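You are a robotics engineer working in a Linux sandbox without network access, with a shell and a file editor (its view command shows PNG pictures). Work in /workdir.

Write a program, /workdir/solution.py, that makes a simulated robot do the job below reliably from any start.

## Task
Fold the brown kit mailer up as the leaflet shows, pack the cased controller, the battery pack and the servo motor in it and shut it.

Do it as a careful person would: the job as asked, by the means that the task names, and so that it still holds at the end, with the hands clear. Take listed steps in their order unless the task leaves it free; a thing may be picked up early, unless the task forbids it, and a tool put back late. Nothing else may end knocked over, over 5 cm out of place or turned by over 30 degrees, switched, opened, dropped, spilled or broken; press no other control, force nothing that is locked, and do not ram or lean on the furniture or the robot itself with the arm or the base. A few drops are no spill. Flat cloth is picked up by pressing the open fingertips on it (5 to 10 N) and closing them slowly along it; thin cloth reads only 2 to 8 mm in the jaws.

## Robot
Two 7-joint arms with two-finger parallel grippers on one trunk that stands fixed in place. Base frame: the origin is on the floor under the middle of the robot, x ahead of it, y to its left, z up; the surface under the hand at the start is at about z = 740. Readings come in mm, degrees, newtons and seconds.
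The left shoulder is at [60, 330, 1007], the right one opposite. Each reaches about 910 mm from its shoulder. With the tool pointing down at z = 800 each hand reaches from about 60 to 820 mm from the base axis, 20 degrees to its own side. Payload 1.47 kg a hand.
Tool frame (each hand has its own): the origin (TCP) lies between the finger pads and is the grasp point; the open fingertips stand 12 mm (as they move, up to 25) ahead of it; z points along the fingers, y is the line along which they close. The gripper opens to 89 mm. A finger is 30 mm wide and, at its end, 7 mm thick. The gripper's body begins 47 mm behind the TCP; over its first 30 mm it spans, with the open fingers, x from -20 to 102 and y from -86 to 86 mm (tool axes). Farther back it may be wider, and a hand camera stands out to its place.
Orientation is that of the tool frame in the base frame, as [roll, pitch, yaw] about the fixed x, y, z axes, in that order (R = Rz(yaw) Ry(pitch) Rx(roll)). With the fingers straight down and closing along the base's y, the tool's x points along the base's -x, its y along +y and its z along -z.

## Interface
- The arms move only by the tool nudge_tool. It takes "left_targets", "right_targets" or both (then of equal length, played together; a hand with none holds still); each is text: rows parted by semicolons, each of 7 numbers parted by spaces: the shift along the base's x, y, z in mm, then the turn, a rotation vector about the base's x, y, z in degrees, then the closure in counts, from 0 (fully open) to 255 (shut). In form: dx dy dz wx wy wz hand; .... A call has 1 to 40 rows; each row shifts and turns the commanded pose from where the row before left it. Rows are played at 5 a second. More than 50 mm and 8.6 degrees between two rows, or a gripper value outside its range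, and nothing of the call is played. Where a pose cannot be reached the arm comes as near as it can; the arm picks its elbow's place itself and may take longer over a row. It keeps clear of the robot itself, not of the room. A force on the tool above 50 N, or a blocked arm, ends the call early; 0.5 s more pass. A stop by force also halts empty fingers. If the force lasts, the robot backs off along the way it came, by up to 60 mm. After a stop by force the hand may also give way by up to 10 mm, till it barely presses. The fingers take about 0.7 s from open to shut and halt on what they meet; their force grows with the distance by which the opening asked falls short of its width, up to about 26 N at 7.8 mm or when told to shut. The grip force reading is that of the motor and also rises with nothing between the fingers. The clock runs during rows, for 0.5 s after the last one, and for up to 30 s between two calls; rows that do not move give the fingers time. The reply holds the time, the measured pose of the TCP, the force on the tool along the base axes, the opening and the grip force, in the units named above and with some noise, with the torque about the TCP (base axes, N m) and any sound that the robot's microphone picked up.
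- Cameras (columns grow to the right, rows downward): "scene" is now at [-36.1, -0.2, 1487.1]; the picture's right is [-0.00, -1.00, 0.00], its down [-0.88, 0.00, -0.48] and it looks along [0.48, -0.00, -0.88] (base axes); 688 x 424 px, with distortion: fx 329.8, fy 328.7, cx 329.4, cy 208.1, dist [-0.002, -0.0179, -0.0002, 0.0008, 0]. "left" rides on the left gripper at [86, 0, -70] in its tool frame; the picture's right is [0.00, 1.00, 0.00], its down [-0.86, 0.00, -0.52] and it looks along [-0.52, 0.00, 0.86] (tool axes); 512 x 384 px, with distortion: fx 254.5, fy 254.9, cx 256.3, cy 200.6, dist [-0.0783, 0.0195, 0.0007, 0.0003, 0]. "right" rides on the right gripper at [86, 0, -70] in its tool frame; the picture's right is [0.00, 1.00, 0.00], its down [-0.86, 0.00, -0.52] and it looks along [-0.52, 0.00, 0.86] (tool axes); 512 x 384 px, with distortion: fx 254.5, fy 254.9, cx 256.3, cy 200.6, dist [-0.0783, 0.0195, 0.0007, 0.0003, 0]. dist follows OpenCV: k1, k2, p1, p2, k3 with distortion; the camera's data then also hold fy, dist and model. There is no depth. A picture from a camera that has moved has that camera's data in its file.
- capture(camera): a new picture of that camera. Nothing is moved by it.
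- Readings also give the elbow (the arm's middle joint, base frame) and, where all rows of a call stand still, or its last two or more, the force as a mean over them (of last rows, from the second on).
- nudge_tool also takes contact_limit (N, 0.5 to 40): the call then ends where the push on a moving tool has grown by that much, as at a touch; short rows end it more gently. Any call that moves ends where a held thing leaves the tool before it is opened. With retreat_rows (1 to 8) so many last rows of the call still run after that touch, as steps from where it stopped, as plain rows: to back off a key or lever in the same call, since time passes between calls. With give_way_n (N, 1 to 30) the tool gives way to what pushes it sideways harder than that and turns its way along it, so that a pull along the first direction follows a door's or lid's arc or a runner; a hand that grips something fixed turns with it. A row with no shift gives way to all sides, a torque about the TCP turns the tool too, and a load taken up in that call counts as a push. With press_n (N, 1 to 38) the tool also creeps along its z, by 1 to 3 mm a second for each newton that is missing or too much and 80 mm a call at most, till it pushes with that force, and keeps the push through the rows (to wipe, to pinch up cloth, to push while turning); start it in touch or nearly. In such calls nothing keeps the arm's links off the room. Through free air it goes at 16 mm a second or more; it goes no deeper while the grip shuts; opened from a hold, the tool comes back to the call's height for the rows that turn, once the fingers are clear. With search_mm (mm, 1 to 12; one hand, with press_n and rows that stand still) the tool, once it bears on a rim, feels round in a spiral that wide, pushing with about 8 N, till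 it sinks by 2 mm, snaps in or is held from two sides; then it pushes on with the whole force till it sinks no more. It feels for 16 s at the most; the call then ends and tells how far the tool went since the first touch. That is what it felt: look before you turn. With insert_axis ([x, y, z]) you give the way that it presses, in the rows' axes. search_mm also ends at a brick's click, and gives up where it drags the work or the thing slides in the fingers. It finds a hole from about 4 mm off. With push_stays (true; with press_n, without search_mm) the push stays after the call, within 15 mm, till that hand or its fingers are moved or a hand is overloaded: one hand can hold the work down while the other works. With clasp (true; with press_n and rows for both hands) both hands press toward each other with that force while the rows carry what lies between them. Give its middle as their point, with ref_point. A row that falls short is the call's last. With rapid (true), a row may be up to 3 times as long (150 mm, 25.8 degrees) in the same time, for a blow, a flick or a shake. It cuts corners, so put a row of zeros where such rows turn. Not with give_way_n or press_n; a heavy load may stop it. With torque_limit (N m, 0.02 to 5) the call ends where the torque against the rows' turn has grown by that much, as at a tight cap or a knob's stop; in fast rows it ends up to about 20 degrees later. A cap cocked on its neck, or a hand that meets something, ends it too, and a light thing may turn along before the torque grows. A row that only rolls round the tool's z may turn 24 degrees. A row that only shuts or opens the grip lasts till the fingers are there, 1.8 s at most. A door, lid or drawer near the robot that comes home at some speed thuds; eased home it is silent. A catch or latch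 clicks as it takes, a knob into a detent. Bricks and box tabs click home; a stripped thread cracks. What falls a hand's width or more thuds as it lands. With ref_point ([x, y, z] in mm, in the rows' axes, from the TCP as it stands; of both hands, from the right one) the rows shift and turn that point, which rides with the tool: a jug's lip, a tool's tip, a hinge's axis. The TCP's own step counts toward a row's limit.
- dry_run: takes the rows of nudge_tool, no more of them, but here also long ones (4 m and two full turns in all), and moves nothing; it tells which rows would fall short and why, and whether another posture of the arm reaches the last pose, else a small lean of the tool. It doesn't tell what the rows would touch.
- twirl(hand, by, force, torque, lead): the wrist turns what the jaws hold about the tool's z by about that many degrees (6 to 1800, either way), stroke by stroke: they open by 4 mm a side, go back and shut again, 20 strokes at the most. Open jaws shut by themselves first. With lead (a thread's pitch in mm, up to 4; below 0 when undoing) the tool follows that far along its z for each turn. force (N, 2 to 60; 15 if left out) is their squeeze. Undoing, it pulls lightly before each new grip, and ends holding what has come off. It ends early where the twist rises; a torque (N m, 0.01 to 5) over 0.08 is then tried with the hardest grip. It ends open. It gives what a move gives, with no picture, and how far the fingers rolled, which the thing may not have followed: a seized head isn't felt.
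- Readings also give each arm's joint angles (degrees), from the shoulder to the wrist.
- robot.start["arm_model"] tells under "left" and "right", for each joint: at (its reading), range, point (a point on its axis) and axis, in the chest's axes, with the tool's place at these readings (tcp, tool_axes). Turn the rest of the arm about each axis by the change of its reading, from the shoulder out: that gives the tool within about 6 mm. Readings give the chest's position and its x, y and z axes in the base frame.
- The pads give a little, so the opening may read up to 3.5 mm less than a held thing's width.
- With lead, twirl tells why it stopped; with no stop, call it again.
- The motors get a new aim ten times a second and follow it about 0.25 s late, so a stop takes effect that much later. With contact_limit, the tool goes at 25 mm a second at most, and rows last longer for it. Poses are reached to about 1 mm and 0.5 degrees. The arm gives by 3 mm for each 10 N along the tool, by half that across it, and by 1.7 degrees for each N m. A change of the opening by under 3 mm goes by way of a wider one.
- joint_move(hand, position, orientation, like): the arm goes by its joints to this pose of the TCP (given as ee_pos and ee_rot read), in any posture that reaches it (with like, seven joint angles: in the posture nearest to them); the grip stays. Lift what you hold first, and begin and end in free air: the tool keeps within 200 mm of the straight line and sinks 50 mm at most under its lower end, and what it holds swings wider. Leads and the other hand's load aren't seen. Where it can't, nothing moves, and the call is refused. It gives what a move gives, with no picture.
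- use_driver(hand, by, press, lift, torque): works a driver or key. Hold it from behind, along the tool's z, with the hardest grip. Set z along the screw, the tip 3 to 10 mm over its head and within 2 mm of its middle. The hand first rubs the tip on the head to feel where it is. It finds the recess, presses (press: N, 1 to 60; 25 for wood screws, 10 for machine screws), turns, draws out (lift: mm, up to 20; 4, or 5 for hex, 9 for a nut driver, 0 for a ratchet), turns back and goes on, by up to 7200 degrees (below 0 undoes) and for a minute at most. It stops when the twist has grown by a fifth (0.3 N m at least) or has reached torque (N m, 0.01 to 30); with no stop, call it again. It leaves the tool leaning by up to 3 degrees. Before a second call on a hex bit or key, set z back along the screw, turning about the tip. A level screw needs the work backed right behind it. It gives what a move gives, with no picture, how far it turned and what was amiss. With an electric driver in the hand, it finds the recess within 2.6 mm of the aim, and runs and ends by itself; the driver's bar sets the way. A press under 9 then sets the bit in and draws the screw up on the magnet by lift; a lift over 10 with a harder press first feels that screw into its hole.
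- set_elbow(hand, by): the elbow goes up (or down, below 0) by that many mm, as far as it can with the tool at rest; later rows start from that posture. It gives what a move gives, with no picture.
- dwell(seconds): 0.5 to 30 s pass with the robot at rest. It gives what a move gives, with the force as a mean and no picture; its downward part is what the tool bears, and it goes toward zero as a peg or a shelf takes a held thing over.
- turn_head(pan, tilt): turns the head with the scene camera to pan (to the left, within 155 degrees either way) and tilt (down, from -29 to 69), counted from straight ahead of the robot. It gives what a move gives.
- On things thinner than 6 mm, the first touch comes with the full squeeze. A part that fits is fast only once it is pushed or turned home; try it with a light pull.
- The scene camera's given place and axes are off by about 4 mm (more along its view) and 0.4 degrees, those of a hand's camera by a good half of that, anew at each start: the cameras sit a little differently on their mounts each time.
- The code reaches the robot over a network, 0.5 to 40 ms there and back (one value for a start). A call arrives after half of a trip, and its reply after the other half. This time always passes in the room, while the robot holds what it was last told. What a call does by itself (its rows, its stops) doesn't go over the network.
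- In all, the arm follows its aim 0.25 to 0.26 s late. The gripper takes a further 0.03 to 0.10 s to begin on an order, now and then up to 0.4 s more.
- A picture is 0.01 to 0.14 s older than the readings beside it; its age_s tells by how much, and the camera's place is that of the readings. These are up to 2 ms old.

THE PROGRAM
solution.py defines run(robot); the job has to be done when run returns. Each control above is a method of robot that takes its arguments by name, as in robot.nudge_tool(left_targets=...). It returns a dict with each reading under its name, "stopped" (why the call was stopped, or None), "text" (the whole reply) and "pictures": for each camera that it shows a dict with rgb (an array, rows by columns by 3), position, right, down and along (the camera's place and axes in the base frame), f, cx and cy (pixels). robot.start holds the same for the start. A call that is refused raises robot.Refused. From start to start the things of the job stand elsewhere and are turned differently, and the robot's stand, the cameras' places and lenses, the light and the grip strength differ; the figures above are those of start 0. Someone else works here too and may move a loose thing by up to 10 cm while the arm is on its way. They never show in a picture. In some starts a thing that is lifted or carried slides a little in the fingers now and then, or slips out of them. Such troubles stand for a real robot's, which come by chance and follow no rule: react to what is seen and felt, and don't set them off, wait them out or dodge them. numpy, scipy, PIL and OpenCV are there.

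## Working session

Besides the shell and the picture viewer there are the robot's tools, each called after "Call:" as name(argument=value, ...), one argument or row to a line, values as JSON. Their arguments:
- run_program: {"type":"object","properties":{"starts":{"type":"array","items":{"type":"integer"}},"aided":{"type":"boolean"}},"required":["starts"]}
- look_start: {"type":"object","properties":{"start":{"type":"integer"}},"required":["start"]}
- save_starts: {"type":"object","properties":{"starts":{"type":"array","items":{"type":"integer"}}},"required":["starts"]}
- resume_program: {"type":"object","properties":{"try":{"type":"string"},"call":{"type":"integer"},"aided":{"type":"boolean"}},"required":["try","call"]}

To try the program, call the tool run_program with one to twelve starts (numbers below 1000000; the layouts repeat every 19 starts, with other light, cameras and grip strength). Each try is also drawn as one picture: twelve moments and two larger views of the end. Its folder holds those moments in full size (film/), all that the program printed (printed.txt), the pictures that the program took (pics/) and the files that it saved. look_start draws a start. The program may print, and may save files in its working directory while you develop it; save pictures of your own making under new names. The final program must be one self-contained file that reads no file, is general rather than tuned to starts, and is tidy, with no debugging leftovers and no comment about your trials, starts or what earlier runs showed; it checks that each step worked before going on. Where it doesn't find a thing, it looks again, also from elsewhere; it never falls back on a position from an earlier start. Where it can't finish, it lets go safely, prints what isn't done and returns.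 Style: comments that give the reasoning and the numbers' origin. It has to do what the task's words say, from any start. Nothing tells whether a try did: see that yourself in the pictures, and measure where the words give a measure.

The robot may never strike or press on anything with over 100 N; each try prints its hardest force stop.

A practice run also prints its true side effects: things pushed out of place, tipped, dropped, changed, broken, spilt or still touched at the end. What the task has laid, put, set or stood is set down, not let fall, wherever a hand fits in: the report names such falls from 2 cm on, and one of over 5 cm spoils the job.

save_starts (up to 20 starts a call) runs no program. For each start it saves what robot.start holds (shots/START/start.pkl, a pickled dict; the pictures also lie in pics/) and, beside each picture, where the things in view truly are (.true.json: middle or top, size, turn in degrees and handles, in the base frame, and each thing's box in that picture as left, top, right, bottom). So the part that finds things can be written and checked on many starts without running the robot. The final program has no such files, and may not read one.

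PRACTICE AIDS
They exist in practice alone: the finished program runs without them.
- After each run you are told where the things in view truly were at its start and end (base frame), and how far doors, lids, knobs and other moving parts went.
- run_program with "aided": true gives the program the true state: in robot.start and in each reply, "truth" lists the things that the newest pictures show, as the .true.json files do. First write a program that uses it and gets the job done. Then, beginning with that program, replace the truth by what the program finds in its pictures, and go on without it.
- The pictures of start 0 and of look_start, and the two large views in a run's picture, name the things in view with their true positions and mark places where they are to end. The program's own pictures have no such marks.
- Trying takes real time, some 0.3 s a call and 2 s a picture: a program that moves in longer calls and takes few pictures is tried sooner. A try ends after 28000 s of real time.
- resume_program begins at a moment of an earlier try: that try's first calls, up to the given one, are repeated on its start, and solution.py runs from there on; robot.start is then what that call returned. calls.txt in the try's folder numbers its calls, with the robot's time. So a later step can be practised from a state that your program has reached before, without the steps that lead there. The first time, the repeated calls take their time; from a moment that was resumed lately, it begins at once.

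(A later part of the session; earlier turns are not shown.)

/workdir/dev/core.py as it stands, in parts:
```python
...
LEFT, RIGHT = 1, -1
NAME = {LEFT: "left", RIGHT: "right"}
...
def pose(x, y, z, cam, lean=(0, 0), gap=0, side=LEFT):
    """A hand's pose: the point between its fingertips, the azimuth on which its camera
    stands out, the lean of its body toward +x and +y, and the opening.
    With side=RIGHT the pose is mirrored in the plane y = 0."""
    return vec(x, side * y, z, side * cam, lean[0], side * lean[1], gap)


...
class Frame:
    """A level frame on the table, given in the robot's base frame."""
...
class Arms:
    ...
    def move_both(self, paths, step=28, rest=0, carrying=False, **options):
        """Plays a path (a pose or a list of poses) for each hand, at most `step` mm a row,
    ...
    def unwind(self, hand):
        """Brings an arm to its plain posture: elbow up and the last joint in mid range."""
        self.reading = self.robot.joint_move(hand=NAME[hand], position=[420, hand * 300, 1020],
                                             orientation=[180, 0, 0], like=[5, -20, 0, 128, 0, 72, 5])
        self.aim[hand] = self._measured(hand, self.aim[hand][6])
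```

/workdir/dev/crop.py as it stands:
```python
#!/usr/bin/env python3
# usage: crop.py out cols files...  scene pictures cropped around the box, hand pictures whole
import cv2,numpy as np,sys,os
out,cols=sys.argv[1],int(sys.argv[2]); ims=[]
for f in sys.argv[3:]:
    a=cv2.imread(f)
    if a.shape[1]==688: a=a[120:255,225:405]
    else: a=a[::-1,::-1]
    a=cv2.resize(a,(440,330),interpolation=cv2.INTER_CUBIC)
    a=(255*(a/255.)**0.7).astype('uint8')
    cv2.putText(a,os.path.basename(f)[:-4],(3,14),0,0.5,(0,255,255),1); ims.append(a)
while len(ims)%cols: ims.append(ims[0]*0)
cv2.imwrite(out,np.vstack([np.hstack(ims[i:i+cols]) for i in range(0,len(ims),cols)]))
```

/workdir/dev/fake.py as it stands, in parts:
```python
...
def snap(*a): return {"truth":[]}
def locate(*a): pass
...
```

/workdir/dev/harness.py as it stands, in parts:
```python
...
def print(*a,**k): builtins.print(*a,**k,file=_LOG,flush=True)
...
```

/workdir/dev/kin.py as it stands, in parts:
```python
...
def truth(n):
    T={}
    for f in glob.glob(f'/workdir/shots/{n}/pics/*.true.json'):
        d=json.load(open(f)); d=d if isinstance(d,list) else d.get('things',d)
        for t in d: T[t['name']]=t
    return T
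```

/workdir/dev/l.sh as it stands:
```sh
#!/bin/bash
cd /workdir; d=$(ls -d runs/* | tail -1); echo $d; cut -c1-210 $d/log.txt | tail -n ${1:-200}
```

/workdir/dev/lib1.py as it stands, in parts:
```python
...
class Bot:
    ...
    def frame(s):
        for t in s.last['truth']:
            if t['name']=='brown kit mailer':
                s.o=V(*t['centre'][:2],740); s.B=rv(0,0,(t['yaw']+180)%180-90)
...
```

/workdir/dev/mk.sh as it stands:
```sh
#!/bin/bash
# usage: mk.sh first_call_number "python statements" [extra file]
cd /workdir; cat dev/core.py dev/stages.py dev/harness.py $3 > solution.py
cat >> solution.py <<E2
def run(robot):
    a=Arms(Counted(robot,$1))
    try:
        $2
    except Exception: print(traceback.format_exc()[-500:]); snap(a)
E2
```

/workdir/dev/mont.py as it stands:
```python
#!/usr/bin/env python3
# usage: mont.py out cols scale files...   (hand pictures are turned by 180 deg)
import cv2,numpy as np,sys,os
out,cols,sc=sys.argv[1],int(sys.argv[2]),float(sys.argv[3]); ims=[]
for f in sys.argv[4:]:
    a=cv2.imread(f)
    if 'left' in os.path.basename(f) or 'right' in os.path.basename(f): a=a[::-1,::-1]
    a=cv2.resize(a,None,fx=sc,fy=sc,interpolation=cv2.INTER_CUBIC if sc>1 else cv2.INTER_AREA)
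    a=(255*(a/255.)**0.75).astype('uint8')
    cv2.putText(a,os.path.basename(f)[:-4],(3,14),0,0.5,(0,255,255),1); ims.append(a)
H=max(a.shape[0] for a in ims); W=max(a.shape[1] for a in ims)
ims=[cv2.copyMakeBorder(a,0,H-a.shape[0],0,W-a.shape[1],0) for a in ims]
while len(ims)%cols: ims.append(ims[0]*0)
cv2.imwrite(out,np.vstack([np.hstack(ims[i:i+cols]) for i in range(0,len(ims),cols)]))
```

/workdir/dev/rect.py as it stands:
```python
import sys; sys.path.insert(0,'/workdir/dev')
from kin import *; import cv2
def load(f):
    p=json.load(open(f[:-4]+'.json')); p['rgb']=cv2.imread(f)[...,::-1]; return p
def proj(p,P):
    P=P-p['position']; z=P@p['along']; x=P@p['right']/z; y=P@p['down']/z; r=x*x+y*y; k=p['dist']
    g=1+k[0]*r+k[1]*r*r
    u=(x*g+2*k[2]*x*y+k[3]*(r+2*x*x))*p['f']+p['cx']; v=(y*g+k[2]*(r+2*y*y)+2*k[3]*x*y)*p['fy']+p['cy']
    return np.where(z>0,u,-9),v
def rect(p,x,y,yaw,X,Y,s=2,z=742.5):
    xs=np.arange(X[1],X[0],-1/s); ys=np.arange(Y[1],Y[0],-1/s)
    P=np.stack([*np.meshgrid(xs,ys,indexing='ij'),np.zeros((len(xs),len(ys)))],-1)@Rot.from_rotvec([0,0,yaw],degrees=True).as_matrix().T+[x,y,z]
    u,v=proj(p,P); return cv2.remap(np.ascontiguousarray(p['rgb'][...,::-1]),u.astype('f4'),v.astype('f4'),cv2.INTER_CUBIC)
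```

```bash
cd /workdir; dev/l.sh | cut -c1-150
```

```text
runs/049_start7
260 snap scene F=90 B=91 lid=-1 tk=39 lbe=90 lo=90 lt=81 li=98 rt=84 lw=90 rw=89 box(450 -6 741 y-1 t0)
261 t518 rise l(-57 63 111) F(-0.8 -0.7 0.6)  
262 t525 shut r(69 -1 52) F(0.2 -0.5 -0.6) ro=90 ri=96 
263 t528 shut l(59 -2 205) F(-0.4 0.1 0.1) lid=1 tk=41 
264 snap left B=91 lid=1 tk=41 lbe=90 lt=81 li=98 ro=90 rt=84 ri=96 lw=90 rw=89 box(450 -6 741 y-1 t0)
265 snap scene B=91 lid=1 tk=41 lbe=90 lt=81 li=98 ro=90 rt=84 ri=96 lw=90 rw=89 box(450 -6 741 y-1 t0)
266 t529 shut r(62 0 54) F(-0.1 -1.2 -0.5) tk=40 box(447 -6 741 y-2 t0) 
267 t532 trace l(43 0 193) F(0.1 -0.2 1.8) lid=7 tk=49 box(446 -6 741 y-2 t0) 
268 t533 trace l(33 -0 182) F(-0.2 -1.0 3.6) lid=12 tk=64 
269 t534 trace l(19 0 167) F(-1.4 0.4 5.5) lid=18 tk=79 
270 t536 trace l(3 -1 148) F(-2.5 1.4 5.0) lid=29 tk=99 box(448 -7 741 y-2 t0) 
271 t538 trace l(-8 -1 133) F(-3.0 -0.7 4.7) lid=38 tk=107 box(448 -7 741 y-1 t0) 
272 t539 trace l(-16 -1 122) F(-3.1 -0.8 4.5) lid=43 tk=113 
0.7130326618372749
273 t541 trace l(-18 -0 116) F(-2.9 0.3 3.7) lid=46 tk=115 
274 t542 trace l(-23 -1 101) F(-2.6 1.0 4.0) lid=52 
275 t544 trace l(-26 -1 92) F(-4.4 1.3 6.0) lid=59 tk=112 
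276 t545 trace l(-32 -1 85) F(1.4 -0.7 3.2) w46.6 lid=66 tk=106 box(447 -7 741 y-1 t0) stopped in row 4 (left hand): the held thing left the tool; the
277 snap left F=90 B=91 lid=66 tk=106 rfe=90 lt=81 ro=90 rt=84 ri=96 lw=90 rw=89 box(447 -7 741 y-1 t0)
278 snap scene F=90 B=91 lid=66 tk=106 lfe=90 rfe=90 lt=81 li=98 ro=90 rt=84 ri=96 lw=90 rw=89 box(447 -7 741 y-1 t0)
279 t547 trace l(-47 1 81) F(0.9 -0.2 2.1) lid=72 tk=103 box(440 -5 741 y-1 t0) 
280 t548 trace l(-52 -0 72) F(0.7 -0.2 2.7) w53.7 lid=83 tk=96 box(438 -6 741 y-1 t0) 
281 t550 trace l(-53 -0 69) F(-0.0 0.0 3.1) w53.1 lid=88 tk=92 
282 t551 trace l(-53 -0 66) F(0.1 0.5 2.5) w53.1 lid=91 tk=89 
283 t555 shut l(-53 -0 66) F(-0.1 0.1 2.2) w53.1  
284 snap left F=89 B=91 lid=91 tk=89 lfe=90 rfe=90 lo=90 lt=81 li=98 rt=84 ri=96 lw=90 rw=89 box(438 -6 741 y-1 t0)
285 snap scene F=89 B=91 lid=91 tk=89 lfe=90 rfe=90 lo=90 lt=81 li=98 rt=84 ri=96 lw=90 rw=89 box(438 -6 741 y-1 t0)
286 t557 trace l(-52 1 70) F(0.0 -0.2 -0.2) w53.1  
287 t558 trace l(-53 -1 79) F(-0.1 0.1 0.2) w53.1  
288 t561 trace l(-55 -0 104) F(0.1 -0.1 0.3) w53.1  
289 t569 shut r(96 1 55) F(0.0 0.2 0.1)  
290 snap left F=89 B=91 lid=91 tk=89 lfe=90 lo=90 lt=81 li=98 ro=90 rt=84 ri=96 lw=90 rw=89 box(438 -6 741 y-1 t0)
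291 snap scene F=89 B=91 lid=91 tk=89 lfe=90 lo=90 lt=81 li=98 ro=90 rt=84 ri=96 lw=90 rw=89 box(438 -6 741 y-1 t0)
```

```bash
cd /workdir
cp dev/stages.py dev/stages_v1.py; cp dev/core.py dev/core_v1.py; d=runs/049_start7; python3 dev/crop.py pics/a.png 3 $d/s264.png $d/s277.png $d/s290.png $d/s265.png $d/s278.png $d/s291.png
```

```text
(no output)
```

View /workdir/pics/a.png

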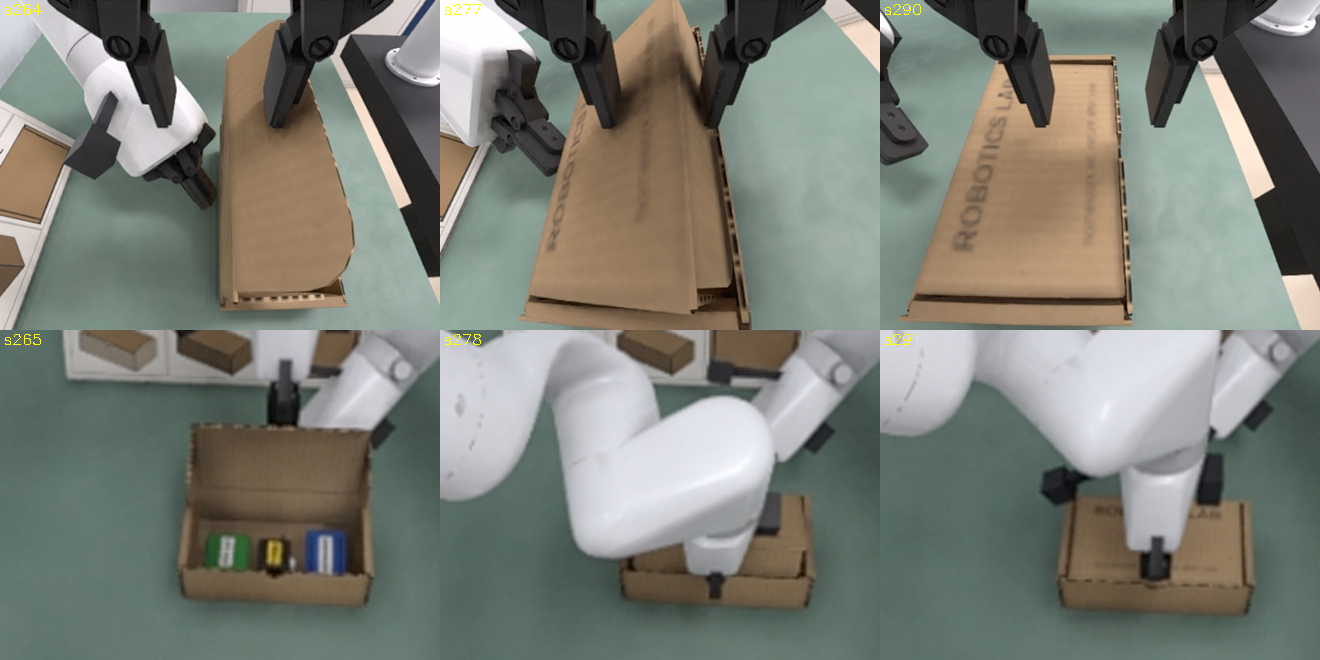

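View /workdir/pics/tops.png

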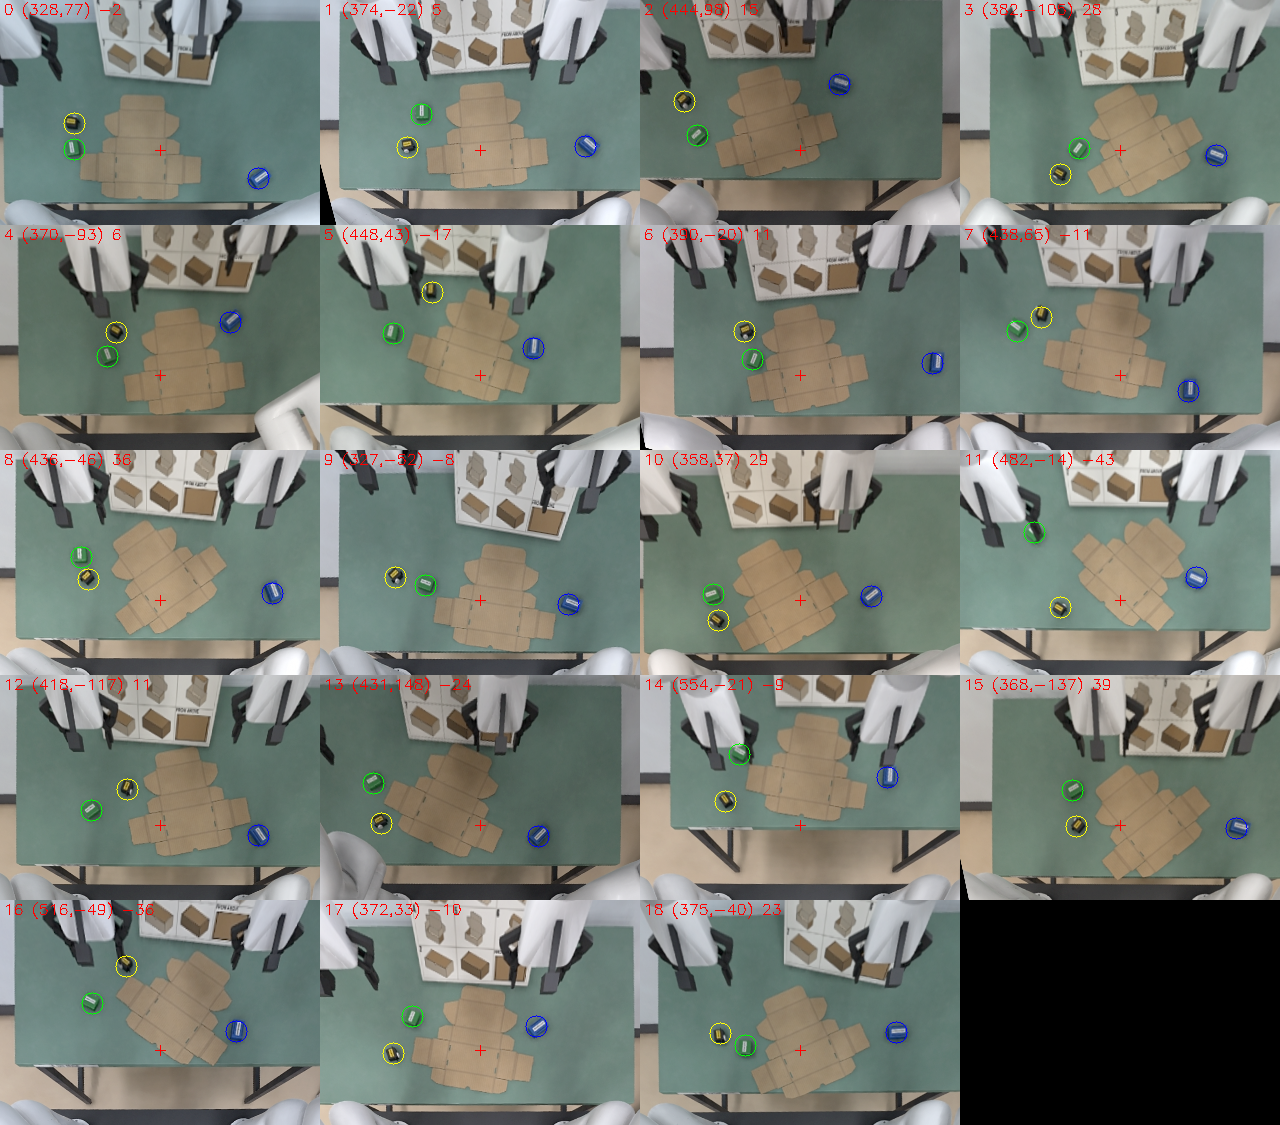

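```bash
cd /workdir; ls runs/048_start7/pics | head -8; ls runs/*/pics/*.png | wc -l; python3 - <<'E'
import sys; sys.path.insert(0,'dev')
from rect import *
for n in range(19):
    T=truth(n); m=T['brown kit mailer']; p=load(f'shots/{n}/pics/000_scene.png')
    def col(P):
        u,v=proj(p,np.array(P,float)); return p['rgb'][int(v)-2:int(v)+3,int(u)-2:int(u)+3].reshape(-1,3).mean(0)
    c=col(m['centre']); t=col([480,-520 if m['centre'][1]<0 else -430,740]); r=lambda c:(c[0]-c[1])/(c[0]+c[1])
    im=rect(p,0,0,0,(100,1100),(-800,800),0.5,740).astype(float); g=(im[...,1]-im[...,2])/(im[...,1]+im[...,2]+10)>.07
    rows=np.where(g.sum(1)>150)[0]; cols=np.where(g.sum(0)>60)[0]
    print(n,m['size'],m['foot_top_z'],c.astype(int),'%.2f'%r(c),t.astype(int),'%.2f'%r(t),'table x',1100-2*rows[-1],1100-2*rows[0],'y',800-2*cols[-1],800-2*cols[0],'leaf',T.get('leaflet',{}).get('centre'),T.get('leaflet',{}).get('size') if n<2 else '',T.get('leaflet',{}).get('yaw'))
E
```

```text
227_scene.json
227_scene.png
230_right.json
230_right.png
234_right.json
234_right.png
239_right.json
239_right.png
304
0 [206.0, 113.0, 3.0] [740.0, 743.0] [126 112  87] 0.06 [63 90 86] -0.17 table x 188 932 y -672 636 leaf None None None
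1 [206.0, 113.0, 3.0] [740.0, 743.0] [157 131 101] 0.09 [ 78 104  98] -0.14 table x 242 964 y -730 572 leaf None None None
2 [206.0, 113.0, 3.0] [740.0, 743.0] [94 73 50] 0.13 [52 67 58] -0.12 table x 284 1008 y -570 724 leaf None  None
3 [206.0, 113.0, 3.0] [740.0, 743.0] [141 117  82] 0.09 [75 99 87] -0.14 table x 190 890 y -752 528 leaf None  None
4 [206.0, 113.0, 3.0] [740.0, 743.0] [117  93  63] 0.11 [53 69 58] -0.13 table x 246 956 y -714 572 leaf None  None
5 [206.0, 113.0, 3.0] [740.0, 743.0] [137 114  79] 0.09 [73 96 83] -0.14 table x 284 1014 y -562 740 leaf None  None
6 [206.0, 113.0, 3.0] [740.0, 743.0] [131 104  76] 0.12 [34 46 52] -0.15 table x 238 914 y -776 512 leaf None  None
7 [206.0, 113.0, 3.0] [740.0, 743.0] [142 116  86] 0.10 [74 97 87] -0.13 table x 246 976 y -572 728 leaf None  None
8 [206.0, 113.0, 3.0] [740.0, 743.0] [158 129  95] 0.10 [ 79 104  92] -0.13 table x 244 820 y -712 582 leaf None  None
9 [206.0, 113.0, 3.0] [740.0, 743.0] [144 120  91] 0.09 [68 90 84] -0.14 table x 192 916 y -726 574 leaf None  None
10 [206.0, 113.0, 3.0] [740.0, 743.0] [144 111  75] 0.13 [78 94 78] -0.09 table x 190 906 y -660 630 leaf None  None
11 [206.0, 113.0, 3.0] [740.0, 743.0] [163 136 100] 0.09 [ 89 117 106] -0.14 table x 282 986 y -602 670 leaf None  None
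12 [206.0, 113.0, 3.0] [740.0, 743.0] [122 100  72] 0.10 [62 83 74] -0.14 table x 238 958 y -716 580 leaf None  None
13 [206.0, 113.0, 3.0] [740.0, 743.0] [94 74 52] 0.12 [51 68 59] -0.14 table x 242 970 y -568 728 leaf None  None
14 [206.0, 113.0, 3.0] [740.0, 743.0] [132 108  79] 0.10 [ 80 105  95] -0.14 table x 386 1024 y -764 522 leaf None  None
15 [206.0, 113.0, 3.0] [740.0, 743.0] [136 107  72] 0.12 [71 89 74] -0.11 table x 192 912 y -774 518 leaf None  None
16 [206.0, 113.0, 3.0] [740.0, 743.0] [137 115  89] 0.09 [70 95 90] -0.15 table x 336 1062 y -712 586 leaf None  None
17 [206.0, 113.0, 3.0] [740.0, 743.0] [149 120  89] 0.11 [71 91 83] -0.12 table x 184 900 y -616 676 leaf None  None
18 [206.0, 113.0, 3.0] [740.0, 743.0] [128 108  80] 0.09 [63 86 79] -0.16 table x 232 948 y -720 574 leaf None  None
```

Call:
save_starts(
  starts=[19,20,21,22,23,24,25,26,27,28,29,30,31,32,33,34,35,36,37],
)

```text
shots/19: start.pkl, pics/000_scene.true.json, pics/000_right.true.json, pics/000_left.true.json
shots/20: start.pkl, pics/000_scene.true.json, pics/000_right.true.json, pics/000_left.true.json
shots/21: start.pkl, pics/000_scene.true.json, pics/000_right.true.json, pics/000_left.true.json
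shots/22: start.pkl, pics/000_scene.true.json, pics/000_right.true.json, pics/000_left.true.json
shots/23: start.pkl, pics/000_scene.true.json, pics/000_right.true.json, pics/000_left.true.json
shots/24: start.pkl, pics/000_scene.true.json, pics/000_right.true.json, pics/000_left.true.json
shots/25: start.pkl, pics/000_scene.true.json, pics/000_right.true.json, pics/000_left.true.json
shots/26: start.pkl, pics/000_scene.true.json, pics/000_right.true.json, pics/000_left.true.json
shots/27: start.pkl, pics/000_scene.true.json, pics/000_right.true.json, pics/000_left.true.json
shots/28: start.pkl, pics/000_scene.true.json, pics/000_right.true.json, pics/000_left.true.json
shots/29: start.pkl, pics/000_scene.true.json, pics/000_right.true.json, pics/000_left.true.json
shots/30: start.pkl, pics/000_scene.true.json, pics/000_right.true.json, pics/000_left.true.json
shots/31: start.pkl, pics/000_scene.true.json, pics/000_right.true.json, pics/000_left.true.json
shots/32: start.pkl, pics/000_scene.true.json, pics/000_right.true.json, pics/000_left.true.json
shots/33: start.pkl, pics/000_scene.true.json, pics/000_right.true.json, pics/000_left.true.json
shots/34: start.pkl, pics/000_scene.true.json, pics/000_right.true.json, pics/000_left.true.json
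shots/35: start.pkl, pics/000_scene.true.json, pics/000_right.true.json, pics/000_left.true.json
shots/36: start.pkl, pics/000_scene.true.json, pics/000_right.true.json, pics/000_left.true.json
shots/37: start.pkl, pics/000_scene.true.json, pics/000_right.true.json, pics/000_left.true.json
```

```bash
cd /workdir; python3 - <<'E'
import sys; sys.path.insert(0,'dev')
from rect import *
for n in range(19):
    T=truth(n); U=truth(n+19)
    f=lambda T,k:'%4d %4d %4d'%(*T[k]['centre'][:2],T[k]['yaw']) if k in T else '   -    -    -'
    same=all(f(T,k)==f(U,k) for k in ('brown kit mailer','cased controller'))
    print(n,same,*[f(T,k)+' |' for k in ('brown kit mailer','cased controller','battery pack','servo motor')], '' if same else f(U,'brown kit mailer'))
ims=[]
import os
for f,c in (('048_start7',None),):
    L=sorted(glob.glob(f'runs/{f}/pics/*.png')); print([os.path.basename(x)[:-4] for x in L])
E
```

```text
0 False  328   77  -92 |  285 -394  126 |  404  343 -171 |  507  344  -96 |  328   76  -92
1 True  374  -22  -85 |  415 -422 -131 |  544  235 -180 |  409  290  101 | 
2 True  444   98  -75 |  663 -156 -108 |  457  410  -47 |  593  462  133 | 
3 True  382 -105  -62 |  378 -387   69 |  405  164  -37 |  304  238   60 | 
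4 True  370  -93  -84 |  609 -283  131 |  473  210   20 |  570  176 -122 | 
5 True  448   43 -107 |  507 -214  175 |  567  345  -13 |  730  190   -4 | 
6 True  390  -20  -79 |  445 -531  175 |  462  192  -21 |  574  224  110 | 
7 True  438   65 -101 |  336 -272   -2 |  576  412 -126 |  629  313  -18 | 
8 True  436  -46  -54 |  428 -451   21 |  569  313    2 |  482  287  -45 | 
9 True  327  -52  -98 |  381 -355 -111 |  459  218 -111 |  489  339  135 | 
10 True  358   37  -61 |  415 -284  -52 |  422  346  -71 |  318  326   54 | 
11 True  482  -14 -133 |  489 -306 -115 |  672  344   48 |  369  240 -122 | 
12 False  418 -117  -79 |  359 -392   35 |  457  275  -53 |  543  129  158 |  418 -117  -79
13 True  431  148 -114 |  354 -233  -44 |  567  425  -60 |  406  395  119 | 
14 True  554  -21  -99 |  591 -350   -3 |  684  242   61 |  494  297 -145 | 
15 True  368 -137  -51 |  388 -467 -106 |  537  191  120 |  393  175  -39 | 
16 True  516  -49 -126 |  474 -307  171 |  588  271   63 |  736  134   50 | 
17 True  372   33 -100 |  495 -227  -53 |  534  271  158 |  388  348 -162 | 
18 True  375  -40  -67 |  472 -384  -87 |  417  220  174 |  465  320 -175 | 
['227_scene', '230_right', '234_right', '239_right', '243_right', '247_left', '252_left', '256_left', '260_left', '265_left', '269_left', '273_scene', '276_scene', '284_left', '285_scene', '287_left', '288_scene', '294_scene', '302_right', '303_scene', '305_right', '306_scene', '311_scene', '315_left', '316_scene', '326_left', '327_scene', '333_left', '334_scene', '339_left', '340_scene']
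```

```bash
cd /workdir; python3 - <<'E'
import sys; sys.path.insert(0,'dev')
from rect import *
o=[]
for f,x,y,yaw,h in (('234_right',360,-364,3,18),('247_left',576,412,-126,17),('260_left',629,313,-18,20)):
    p=load(f'runs/048_start7/pics/{f}.png'); o.append(rect(p,x,y,yaw,(-50,50),(-50,50),4,740+h))
a=np.hstack(o)
o=[]
for n in range(38):
    T=truth(n); p=load(f'shots/{n}/pics/000_scene.png')
    if n%2==0 and n<30: o.append(np.vstack([rect(p,*T[k]['centre'][:2],T[k]['yaw'],(-50,50),(-50,50),.8,758) for k in ('cased controller','battery pack','servo motor')]))
cv2.imwrite('pics/a.png',np.vstack([a,np.hstack(o)]))
E
```

```text
(no output)
```

View /workdir/pics/a.png

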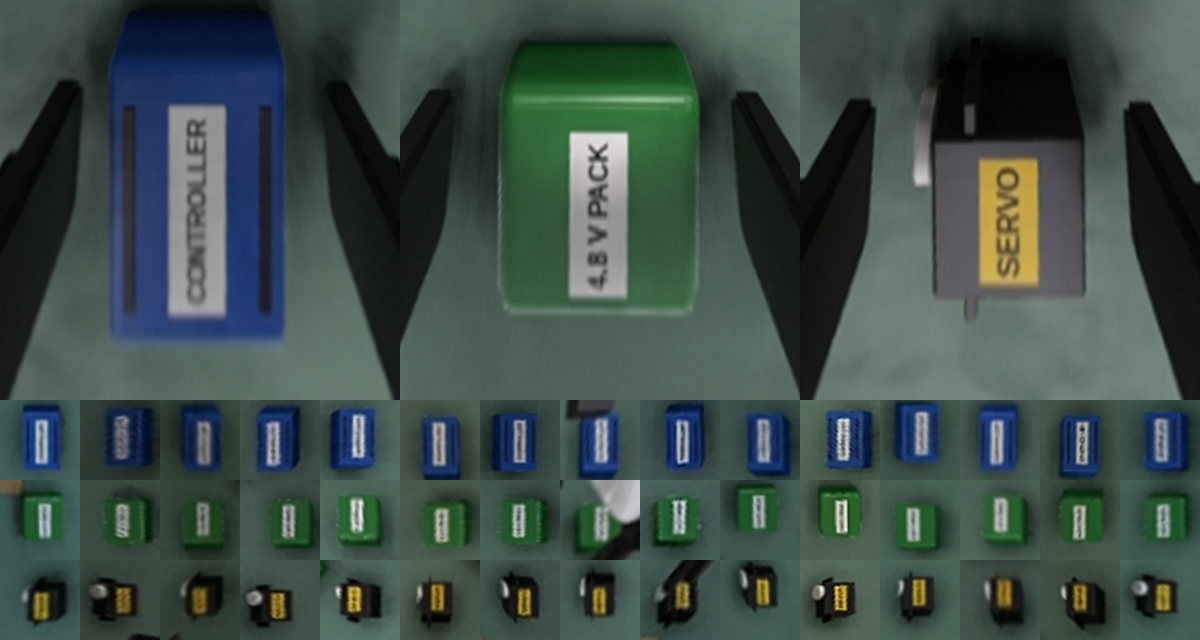

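```bash
cd /workdir; cat > dev/y.py <<'E'
def ex(a):
    a.unwind(LEFT); a.unwind(RIGHT)
    a.move_both({h:pose(300,450,260,0,side=h) for h in NAME},step=45,rest=1)
    locate(a); x,y,_=a.frame.origin; box=a.frame; a.frame=Frame(x,y,740,box.yaw/2)
    for cam in (90,-90):
        a.move_both({h:pose(20,190,190,cam,(0,0),89,h) for h in NAME},step=45,rest=2); snap(a,'left','right')
E
python3 dev/fake.py "range(19)" "exec(open('dev/y.py').read().replace('locate(a);','a.frame=F0;')); F0=a.frame; a.frame=Frame(0,0,740,0); ex(a)" | cut -c1-150;  dev/mk.sh 0 "ex(a)" dev/y.py
```

```text
0 [328.  77.] -1.0 clear 156 cam-cam ex:6 | J7 108 ex:6 | J4 134..151 J6 59..81 J5 25 J2 -21 
1 [374. -22.] 2.5 clear 156 cam-cam ex:6 | J7 105 ex:6 | J4 134..147 J6 59..81 J5 17 J2 -19 
2 [444.  98.] 7.5 clear 156 cam-cam ex:6 | J7 115 ex:6 | J4 114..144 J6 58..81 J5 11 J2 8 
3 [ 382. -105.] 14.0 clear 156 cam-cam ex:6 | J7 124 ex:6 | J4 134..148 J6 58..81 J5 24 J2 -14 
4 [370. -93.] 3.0 clear 156 cam-cam ex:6 | J7 115 ex:6 | J4 134..147 J6 58..81 J5 18 J2 -14 
5 [448.  43.] -8.5 clear 156 cam-cam ex:6 | J7 118 ex:6 | J4 124..145 J6 58..81 J5 11 J2 -3 
6 [390. -20.] 5.5 clear 156 cam-cam ex:6 | J7 107 ex:6 | J4 134..147 J6 58..81 J5 16 J2 -14 
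7 [438.  65.] -5.5 clear 156 cam-cam ex:6 | J7 119 ex:6 | J4 127..145 J6 58..81 J5 11 J2 -7 
8 [436. -46.] 18.0 clear 156 cam-cam ex:6 | J7 123 ex:6 | J4 120..146 J6 58..81 J5 18 J2 1 
9 [327. -52.] -4.0 clear 156 cam-cam ex:6 | J7 101 ex:6 | J4 134..153 J6 59..81 J5 21 J2 -21 
10 [358.  37.] 14.5 clear 156 cam-cam ex:6 | J7 103 ex:6 | J4 131..153 J6 58..81 J5 25 J2 -10 
11 [482. -14.] -21.5 clear 156 cam-cam ex:6 | J7 122 ex:6 | J4 103..145 J6 58..81 J5 12 J2 18 
12 [ 418. -117.] 5.5 clear 156 cam-cam ex:6 | J7 127 ex:6 | J4 125..145 J6 58..81 J5 14 J2 -5 
13 [431. 148.] -12.0 clear 156 cam-cam ex:6 | J7 139 ex:6 | J4 123..146 J6 58..81 J5 15 J2 -2 
14 [554. -21.] -4.5 clear 156 cam-cam ex:6 | J7 110 ex:6 | J4 99..143 J6 61..81 J5 16 J2 22 
15 [ 368. -137.] 19.5 clear 156 cam-cam ex:6 | J7 130 ex:6 | J4 134..149 J6 58..81 J5 32 J2 -13 
16 [516. -49.] -18.0 clear 156 cam-cam ex:6 | J7 118 ex:6 | J4 94..143 J6 58..81 J5 20 J2 27 
17 [372.  33.] -5.0 clear 156 cam-cam ex:6 | J7 107 ex:6 | J4 134..147 J6 59..81 J5 19 J2 -19 
18 [375. -40.] 11.5 clear 156 cam-cam ex:6 | J7 112 ex:6 | J4 134..148 J6 58..81 J5 24 J2 -14 
```

Call:
run_program(
  starts=[0,2,11,15],
  aided=true,
)

```text
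start 0: the program ran to its end; ended at 19 s after 10 calls; force stops 0; side effects: none; picture: runs/051_start0/film.png
truly, at the start (base frame, mm): brown kit mailer middle [328.0, 77.0, 741.0], turned -92.0 degrees; cased controller middle [285.0, -394.0, 749.0], turned 126.0 degrees; brown kit mailer inside top [332.0, 76.0, 743.0], turned -92.0 degrees; battery pack middle [404.0, 343.0, 748.0], turned -171.0 degrees; servo motor middle [507.0, 344.0, 750.0], turned -96.0 degrees; brown kit mailer right back ear middle [411.0, -51.0, 742.0], turned to 0.0 degrees (shut 90.0, open 0.0); brown kit mailer right lid wing middle [500.0, -45.0, 741.0], turned to 0.0 degrees (shut 90.0, open 0.0); brown kit mailer right outer wall middle [323.0, -59.0, 742.0], turned to 0.0 degrees (shut 90.0, open 0.0); brown kit mailer right wall top middle [322.0, -95.0, 742.0], turned to 0.0 degrees (shut 90.0, open 0.0); brown kit mailer right inner wall middle [321.0, -130.0, 742.0], turned to 0.0 degrees (shut 90.0, open 0.0); brown kit mailer left inner wall middle [335.0, 284.0, 742.0], turned to 0.0 degrees (shut 90.0, open 0.0); brown kit mailer left wall top middle [333.0, 248.0, 742.0], turned to 0.0 degrees (shut 90.0, open 0.0); brown kit mailer lid middle [504.0, 71.0, 741.0], turned to -0.0 degrees (shut 90.0, open 0.0); brown kit mailer back wall middle [417.0, 74.0, 741.0], turned to -0.0 degrees (shut 90.0, open 0.0); brown kit mailer left outer wall middle [332.0, 213.0, 741.0], turned to 0.0 degrees (shut 90.0, open 0.0); brown kit mailer left back ear middle [419.0, 199.0, 741.0], turned to 0.0 degrees (shut 90.0, open 0.0)
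truly, at the end (base frame, mm): brown kit mailer middle [328.0, 77.0, 741.0], turned -92.0 degrees; cased controller middle [285.0, -394.0, 749.0], turned 126.0 degrees; brown kit mailer inside top [332.0, 76.0, 743.0], turned -92.0 degrees; battery pack middle [404.0, 343.0, 748.0], turned -171.0 degrees; servo motor middle [507.0, 344.0, 750.0], turned -96.0 degrees; brown kit mailer left inner wall middle [335.0, 284.0, 742.0], turned to 0.0 degrees (shut 90.0, open 0.0); brown kit mailer left wall top middle [333.0, 248.0, 742.0], turned to 0.0 degrees (shut 90.0, open 0.0); brown kit mailer right inner wall middle [321.0, -130.0, 742.0], turned to 0.0 degrees (shut 90.0, open 0.0); brown kit mailer right wall top middle [322.0, -95.0, 742.0], turned to 0.0 degrees (shut 90.0, open 0.0); brown kit mailer left outer wall middle [332.0, 213.0, 741.0], turned to 0.0 degrees (shut 90.0, open 0.0); brown kit mailer right outer wall middle [323.0, -59.0, 742.0], turned to 0.0 degrees (shut 90.0, open 0.0); brown kit mailer left back ear middle [419.0, 199.0, 741.0], turned to 0.0 degrees (shut 90.0, open 0.0); brown kit mailer right back ear middle [411.0, -51.0, 742.0], turned to 0.0 degrees (shut 90.0, open 0.0); brown kit mailer left front ear middle [244.0, 205.0, 741.0], turned to -0.0 degrees (shut 90.0, open 0.0); brown kit mailer right front ear middle [236.0, -45.0, 741.0], turned to 0.0 degrees (shut 90.0, open 0.0); brown kit mailer right lid wing middle [500.0, -45.0, 741.0], turned to 0.0 degrees (shut 90.0, open 0.0)
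truly, parts that move: brown kit mailer right back ear turns from 90 (shut) to 0 (open) degrees: 0 at the start, 0 to 0 on the way, 0 at the end; brown kit mailer right lid wing turns from 90 (shut) to 0 (open) degrees: 0 at the start, 0 to 0 on the way, 0 at the end; brown kit mailer right outer wall turns from 90 (shut) to 0 (open) degrees: 0 at the start, 0 to 0 on the way, 0 at the end; brown kit mailer right wall top turns from 90 (shut) to 0 (open) degrees: 0 at the start, 0 to 0 on the way, 0 at the end; brown kit mailer right inner wall turns from 90 (shut) to 0 (open) degrees: 0 at the start, 0 to 0 on the way, 0 at the end; brown kit mailer left inner wall turns from 90 (shut) to 0 (open) degrees: 0 at the start, 0 to 0 on the way, 0 at the end; brown kit mailer left wall top turns from 90 (shut) to 0 (open) degrees: 0 at the start, 0 to 0 on the way, 0 at the end; brown kit mailer lid turns from 90 (shut) to 0 (open) degrees: -0 at the start, -0 to -0 on the way, -0 at the end

start 2: the program ran to its end; ended at 19 s after 10 calls; force stops 0; side effects: none; picture: runs/051_start2/film.png
truly, at the start (base frame, mm): brown kit mailer middle [444.0, 98.0, 741.0], turned -75.0 degrees; cased controller middle [663.0, -156.0, 749.0], turned -108.0 degrees; brown kit mailer inside top [448.0, 99.0, 743.0], turned -75.0 degrees; battery pack middle [457.0, 410.0, 748.0], turned -47.0 degrees; servo motor middle [593.0, 462.0, 750.0], turned 133.0 degrees; brown kit mailer left inner wall middle [390.0, 298.0, 741.0], turned to 0.0 degrees (shut 90.0, open 0.0); brown kit mailer left wall top middle [399.0, 264.0, 741.0], turned to 0.0 degrees (shut 90.0, open 0.0); brown kit mailer left outer wall middle [408.0, 229.0, 741.0], turned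 to -0.0 degrees (shut 90.0, open 0.0); brown kit mailer right outer wall middle [480.0, -33.0, 741.0], turned to -0.0 degrees (shut 90.0, open 0.0); brown kit mailer left back ear middle [496.0, 242.0, 741.0], turned to 0.0 degrees (shut 90.0, open 0.0); brown kit mailer right wall top middle [489.0, -68.0, 741.0], turned to 0.0 degrees (shut 90.0, open 0.0); brown kit mailer right back ear middle [561.0, 0.0, 741.0], turned to 0.0 degrees (shut 90.0, open 0.0); brown kit mailer right inner wall middle [498.0, -102.0, 741.0], turned to 0.0 degrees (shut 90.0, open 0.0); brown kit mailer right front ear middle [392.0, -45.0, 741.0], turned to -0.0 degrees (shut 90.0, open 0.0); brown kit mailer left front ear middle [327.0, 196.0, 741.0], turned to -0.0 degrees (shut 90.0, open 0.0); brown kit mailer back wall middle [530.0, 122.0, 741.0], turned to -0.0 degrees (shut 90.0, open 0.0)
truly, at the end (base frame, mm): brown kit mailer middle [444.0, 98.0, 741.0], turned -75.0 degrees; cased controller middle [663.0, -156.0, 749.0], turned -108.0 degrees; brown kit mailer inside top [448.0, 99.0, 743.0], turned -75.0 degrees; battery pack middle [457.0, 410.0, 748.0], turned -47.0 degrees; servo motor middle [593.0, 462.0, 750.0], turned 133.0 degrees; brown kit mailer right inner wall middle [498.0, -102.0, 741.0], turned to 0.0 degrees (shut 90.0, open 0.0); brown kit mailer right wall top middle [489.0, -68.0, 741.0], turned to 0.0 degrees (shut 90.0, open 0.0); brown kit mailer left wall top middle [399.0, 264.0, 741.0], turned to 0.0 degrees (shut 90.0, open 0.0); brown kit mailer left inner wall middle [390.0, 298.0, 741.0], turned to 0.0 degrees (shut 90.0, open 0.0); brown kit mailer right outer wall middle [480.0, -33.0, 741.0], turned to -0.0 degrees (shut 90.0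, open 0.0); brown kit mailer left outer wall middle [408.0, 229.0, 741.0], turned to -0.0 degrees (shut 90.0, open 0.0); brown kit mailer left back ear middle [496.0, 242.0, 741.0], turned to 0.0 degrees (shut 90.0, open 0.0); brown kit mailer right front ear middle [392.0, -45.0, 741.0], turned to -0.0 degrees (shut 90.0, open 0.0); brown kit mailer right back ear middle [561.0, 0.0, 741.0], turned to 0.0 degrees (shut 90.0, open 0.0); brown kit mailer left front ear middle [327.0, 196.0, 741.0], turned to -0.0 degrees (shut 90.0, open 0.0); brown kit mailer left lid wing middle [584.0, 256.0, 741.0], turned to 0.0 degrees (shut 90.0, open 0.0)
truly, parts that move: brown kit mailer left inner wall turns from 90 (shut) to 0 (open) degrees: 0 at the start, 0 to 0 on the way, 0 at the end; brown kit mailer left wall top turns from 90 (shut) to 0 (open) degrees: 0 at the start, 0 to 0 on the way, 0 at the end; brown kit mailer left outer wall turns from 90 (shut) to 0 (open) degrees: -0 at the start, -0 to -0 on the way, -0 at the end; brown kit mailer right outer wall turns from 90 (shut) to 0 (open) degrees: -0 at the start, -0 to -0 on the way, -0 at the end; brown kit mailer left back ear turns from 90 (shut) to 0 (open) degrees: 0 at the start, 0 to 0 on the way, 0 at the end; brown kit mailer right wall top turns from 90 (shut) to 0 (open) degrees: 0 at the start, 0 to 0 on the way, 0 at the end; brown kit mailer right back ear turns from 90 (shut) to 0 (open) degrees: 0 at the start, 0 to 0 on the way, 0 at the end; brown kit mailer right inner wall turns from 90 (shut) to 0 (open) degrees: 0 at the start, 0 to 0 on the way, 0 at the end

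start 11: the program ran to its end; ended at 19 s after 10 calls; force stops 0; side effects: none; picture: runs/051_start11/film.png
truly, at the start (base frame, mm): brown kit mailer middle [482.0, -14.0, 741.0], turned -133.0 degrees; cased controller middle [489.0, -306.0, 749.0], turned -115.0 degrees; brown kit mailer inside top [485.0, -17.0, 743.0], turned -133.0 degrees; battery pack middle [672.0, 344.0, 748.0], turned 48.0 degrees; servo motor middle [369.0, 240.0, 750.0], turned -122.0 degrees; brown kit mailer right back ear middle [461.0, -165.0, 741.0], turned to 0.0 degrees (shut 90.0, open 0.0); brown kit mailer right outer wall middle [389.0, -113.0, 741.0], turned to -0.0 degrees (shut 90.0, open 0.0); brown kit mailer right wall top middle [365.0, -140.0, 741.0], turned to 0.0 degrees (shut 90.0, open 0.0); brown kit mailer right inner wall middle [341.0, -166.0, 741.0], turned to 0.0 degrees (shut 90.0, open 0.0); brown kit mailer right lid wing middle [532.0, -219.0, 741.0], turned to 0.0 degrees (shut 90.0, open 0.0); brown kit mailer left front ear middle [503.0, 137.0, 741.0], turned to -0.0 degrees (shut 90.0, open 0.0); brown kit mailer back wall middle [547.0, -75.0, 741.0], turned to -0.0 degrees (shut 90.0, open 0.0); brown kit mailer right front ear middle [332.0, -46.0, 741.0], turned to -0.0 degrees (shut 90.0, open 0.0); brown kit mailer lid middle [611.0, -134.0, 741.0], turned to -0.0 degrees (shut 90.0, open 0.0); brown kit mailer front wall middle [417.0, 47.0, 741.0], turned to 0.0 degrees (shut 90.0, open 0.0); brown kit mailer left outer wall middle [574.0, 86.0, 741.0], turned to -0.0 degrees (shut 90.0, open 0.0)
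truly, at the end (base frame, mm): brown kit mailer middle [482.0, -14.0, 741.0], turned -133.0 degrees; cased controller middle [489.0, -306.0, 749.0], turned -115.0 degrees; brown kit mailer inside top [485.0, -17.0, 743.0], turned -133.0 degrees; battery pack middle [672.0, 344.0, 748.0], turned 48.0 degrees; servo motor middle [369.0, 240.0, 750.0], turned -122.0 degrees; brown kit mailer right back ear middle [461.0, -165.0, 741.0], turned to 0.0 degrees (shut 90.0, open 0.0); brown kit mailer left wall top middle [599.0, 112.0, 741.0], turned to 0.0 degrees (shut 90.0, open 0.0); brown kit mailer left inner wall middle [623.0, 138.0, 741.0], turned to 0.0 degrees (shut 90.0, open 0.0); brown kit mailer left outer wall middle [574.0, 86.0, 741.0], turned to -0.0 degrees (shut 90.0, open 0.0); brown kit mailer left front ear middle [503.0, 137.0, 741.0], turned to -0.0 degrees (shut 90.0, open 0.0); brown kit mailer right wall top middle [365.0, -140.0, 741.0], turned to 0.0 degrees (shut 90.0, open 0.0); brown kit mailer right outer wall middle [389.0, -113.0, 741.0], turned to -0.0 degrees (shut 90.0, open 0.0); brown kit mailer right inner wall middle [341.0, -166.0, 741.0], turned to 0.0 degrees (shut 90.0, open 0.0); brown kit mailer right lid wing middle [532.0, -219.0, 741.0], turned to 0.0 degrees (shut 90.0, open 0.0); brown kit mailer left back ear middle [631.0, 18.0, 741.0], turned to 0.0 degrees (shut 90.0, open 0.0); brown kit mailer back wall middle [547.0, -75.0, 741.0], turned to -0.0 degrees (shut 90.0, open 0.0)
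truly, parts that move: brown kit mailer right back ear turns from 90 (shut) to 0 (open) degrees: 0 at the start, 0 to 0 on the way, 0 at the end; brown kit mailer right outer wall turns from 90 (shut) to 0 (open) degrees: -0 at the start, -0 to -0 on the way, -0 at the end; brown kit mailer right wall top turns from 90 (shut) to 0 (open) degrees: 0 at the start, 0 to 0 on the way, 0 at the end; brown kit mailer right inner wall turns from 90 (shut) to 0 (open) degrees: 0 at the start, 0 to 0 on the way, 0 at the end; brown kit mailer right lid wing turns from 90 (shut) to 0 (open) degrees: 0 at the start, 0 to 0 on the way, 0 at the end; brown kit mailer left front ear turns from 90 (shut) to 0 (open) degrees: -0 at the start, -0 to -0 on the way, -0 at the end; brown kit mailer back wall turns from 90 (shut) to 0 (open) degrees: -0 at the start, -0 to -0 on the way, -0 at the end; brown kit mailer right front ear turns from 90 (shut) to 0 (open) degrees: -0 at the start, -0 to -0 on the way, -0 at the end

start 15: the program ran to its end; ended at 19 s after 10 calls; force stops 0; side effects: none; picture: runs/051_start15/film.png
truly, at the start (base frame, mm): brown kit mailer middle [368.0, -137.0, 741.0], turned -51.0 degrees; cased controller middle [388.0, -467.0, 749.0], turned -106.0 degrees; brown kit mailer inside top [371.0, -134.0, 743.0], turned -51.0 degrees; battery pack middle [537.0, 191.0, 748.0], turned 120.0 degrees; servo motor middle [393.0, 175.0, 750.0], turned -39.0 degrees; brown kit mailer left back ear middle [357.0, 15.0, 741.0], turned to 0.0 degrees (shut 90.0, open 0.0); brown kit mailer left lid wing middle [431.0, 64.0, 741.0], turned to 0.0 degrees (shut 90.0, open 0.0); brown kit mailer right outer wall middle [454.0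, -242.0, 741.0], turned to -0.0 degrees (shut 90.0, open 0.0); brown kit mailer right front ear middle [379.0, -289.0, 741.0], turned to -0.0 degrees (shut 90.0, open 0.0); brown kit mailer right wall top middle [476.0, -270.0, 741.0], turned to 0.0 degrees (shut 90.0, open 0.0); brown kit mailer front wall middle [299.0, -193.0, 741.0], turned to 0.0 degrees (shut 90.0, open 0.0); brown kit mailer right inner wall middle [498.0, -298.0, 741.0], turned to 0.0 degrees (shut 90.0, open 0.0); brown kit mailer right back ear middle [515.0, -179.0, 741.0], turned to 0.0 degrees (shut 90.0, open 0.0); brown kit mailer back wall middle [437.0, -81.0, 741.0], turned to -0.0 degrees (shut 90.0, open 0.0); brown kit mailer left outer wall middle [282.0, -32.0, 741.0], turned to -0.0 degrees (shut 90.0, open 0.0); brown kit mailer lid middle [504.0, -26.0, 741.0], turned to -0.0 degrees (shut 90.0, open 0.0)
truly, at the end (base frame, mm): brown kit mailer middle [368.0, -137.0, 741.0], turned -51.0 degrees; cased controller middle [388.0, -467.0, 749.0], turned -106.0 degrees; brown kit mailer inside top [371.0, -134.0, 743.0], turned -51.0 degrees; battery pack middle [537.0, 191.0, 748.0], turned 120.0 degrees; servo motor middle [393.0, 175.0, 750.0], turned -39.0 degrees; brown kit mailer right wall top middle [476.0, -270.0, 741.0], turned to 0.0 degrees (shut 90.0, open 0.0); brown kit mailer right inner wall middle [498.0, -298.0, 741.0], turned to 0.0 degrees (shut 90.0, open 0.0); brown kit mailer left back ear middle [357.0, 15.0, 741.0], turned to 0.0 degrees (shut 90.0, open 0.0); brown kit mailer right outer wall middle [454.0, -242.0, 741.0], turned to -0.0 degrees (shut 90.0, open 0.0); brown kit mailer right front ear middle [379.0, -289.0, 741.0], turned to -0.0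 degrees (shut 90.0, open 0.0); brown kit mailer left wall top middle [259.0, -4.0, 741.0], turned to 0.0 degrees (shut 90.0, open 0.0); brown kit mailer left inner wall middle [237.0, 24.0, 741.0], turned to 0.0 degrees (shut 90.0, open 0.0); brown kit mailer left outer wall middle [282.0, -32.0, 741.0], turned to -0.0 degrees (shut 90.0, open 0.0); brown kit mailer left lid wing middle [431.0, 64.0, 741.0], turned to 0.0 degrees (shut 90.0, open 0.0); brown kit mailer right back ear middle [515.0, -179.0, 741.0], turned to 0.0 degrees (shut 90.0, open 0.0); brown kit mailer back wall middle [437.0, -81.0, 741.0], turned to -0.0 degrees (shut 90.0, open 0.0)
truly, parts that move: brown kit mailer left back ear turns from 90 (shut) to 0 (open) degrees: 0 at the start, 0 to 0 on the way, 0 at the end; brown kit mailer left lid wing turns from 90 (shut) to 0 (open) degrees: 0 at the start, 0 to 0 on the way, 0 at the end; brown kit mailer right outer wall turns from 90 (shut) to 0 (open) degrees: -0 at the start, -0 to -0 on the way, -0 at the end; brown kit mailer right front ear turns from 90 (shut) to 0 (open) degrees: -0 at the start, -0 to -0 on the way, -0 at the end; brown kit mailer right wall top turns from 90 (shut) to 0 (open) degrees: 0 at the start, 0 to 0 on the way, 0 at the end; brown kit mailer front wall turns from 90 (shut) to 0 (open) degrees: 0 at the start, 0 to 0 on the way, 0 at the end; brown kit mailer right inner wall turns from 90 (shut) to 0 (open) degrees: 0 at the start, 0 to 0 on the way, 0 at the end; brown kit mailer right back ear turns from 90 (shut) to 0 (open) degrees: 0 at the start, 0 to 0 on the way, 0 at the end
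```

```bash
cd /workdir; ls runs | tail -4; ls runs/050*/pics; python3 dev/mont.py pics/a.png 4 0.6 runs/05[02]*/pics/*_left.png runs/05[02]*/pics/*_right.png
```

```text
051_start0
051_start11
051_start15
051_start2ls: cannot access 'runs/050*/pics': No such file or directory
[ WARN:0@0.009] global loadsave.cpp:275 findDecoder imread_('runs/05[02]*/pics/*_left.png'): can't open/read file: check file path/integrity
Traceback (most recent call last):
  File "/workdir/dev/mont.py", line 7, in <module>
    if 'left' in os.path.basename(f) or 'right' in os.path.basename(f): a=a[::-1,::-1]
                                                                          ~^^^^^^^^^^^
TypeError: 'NoneType' object is not subscriptable
```

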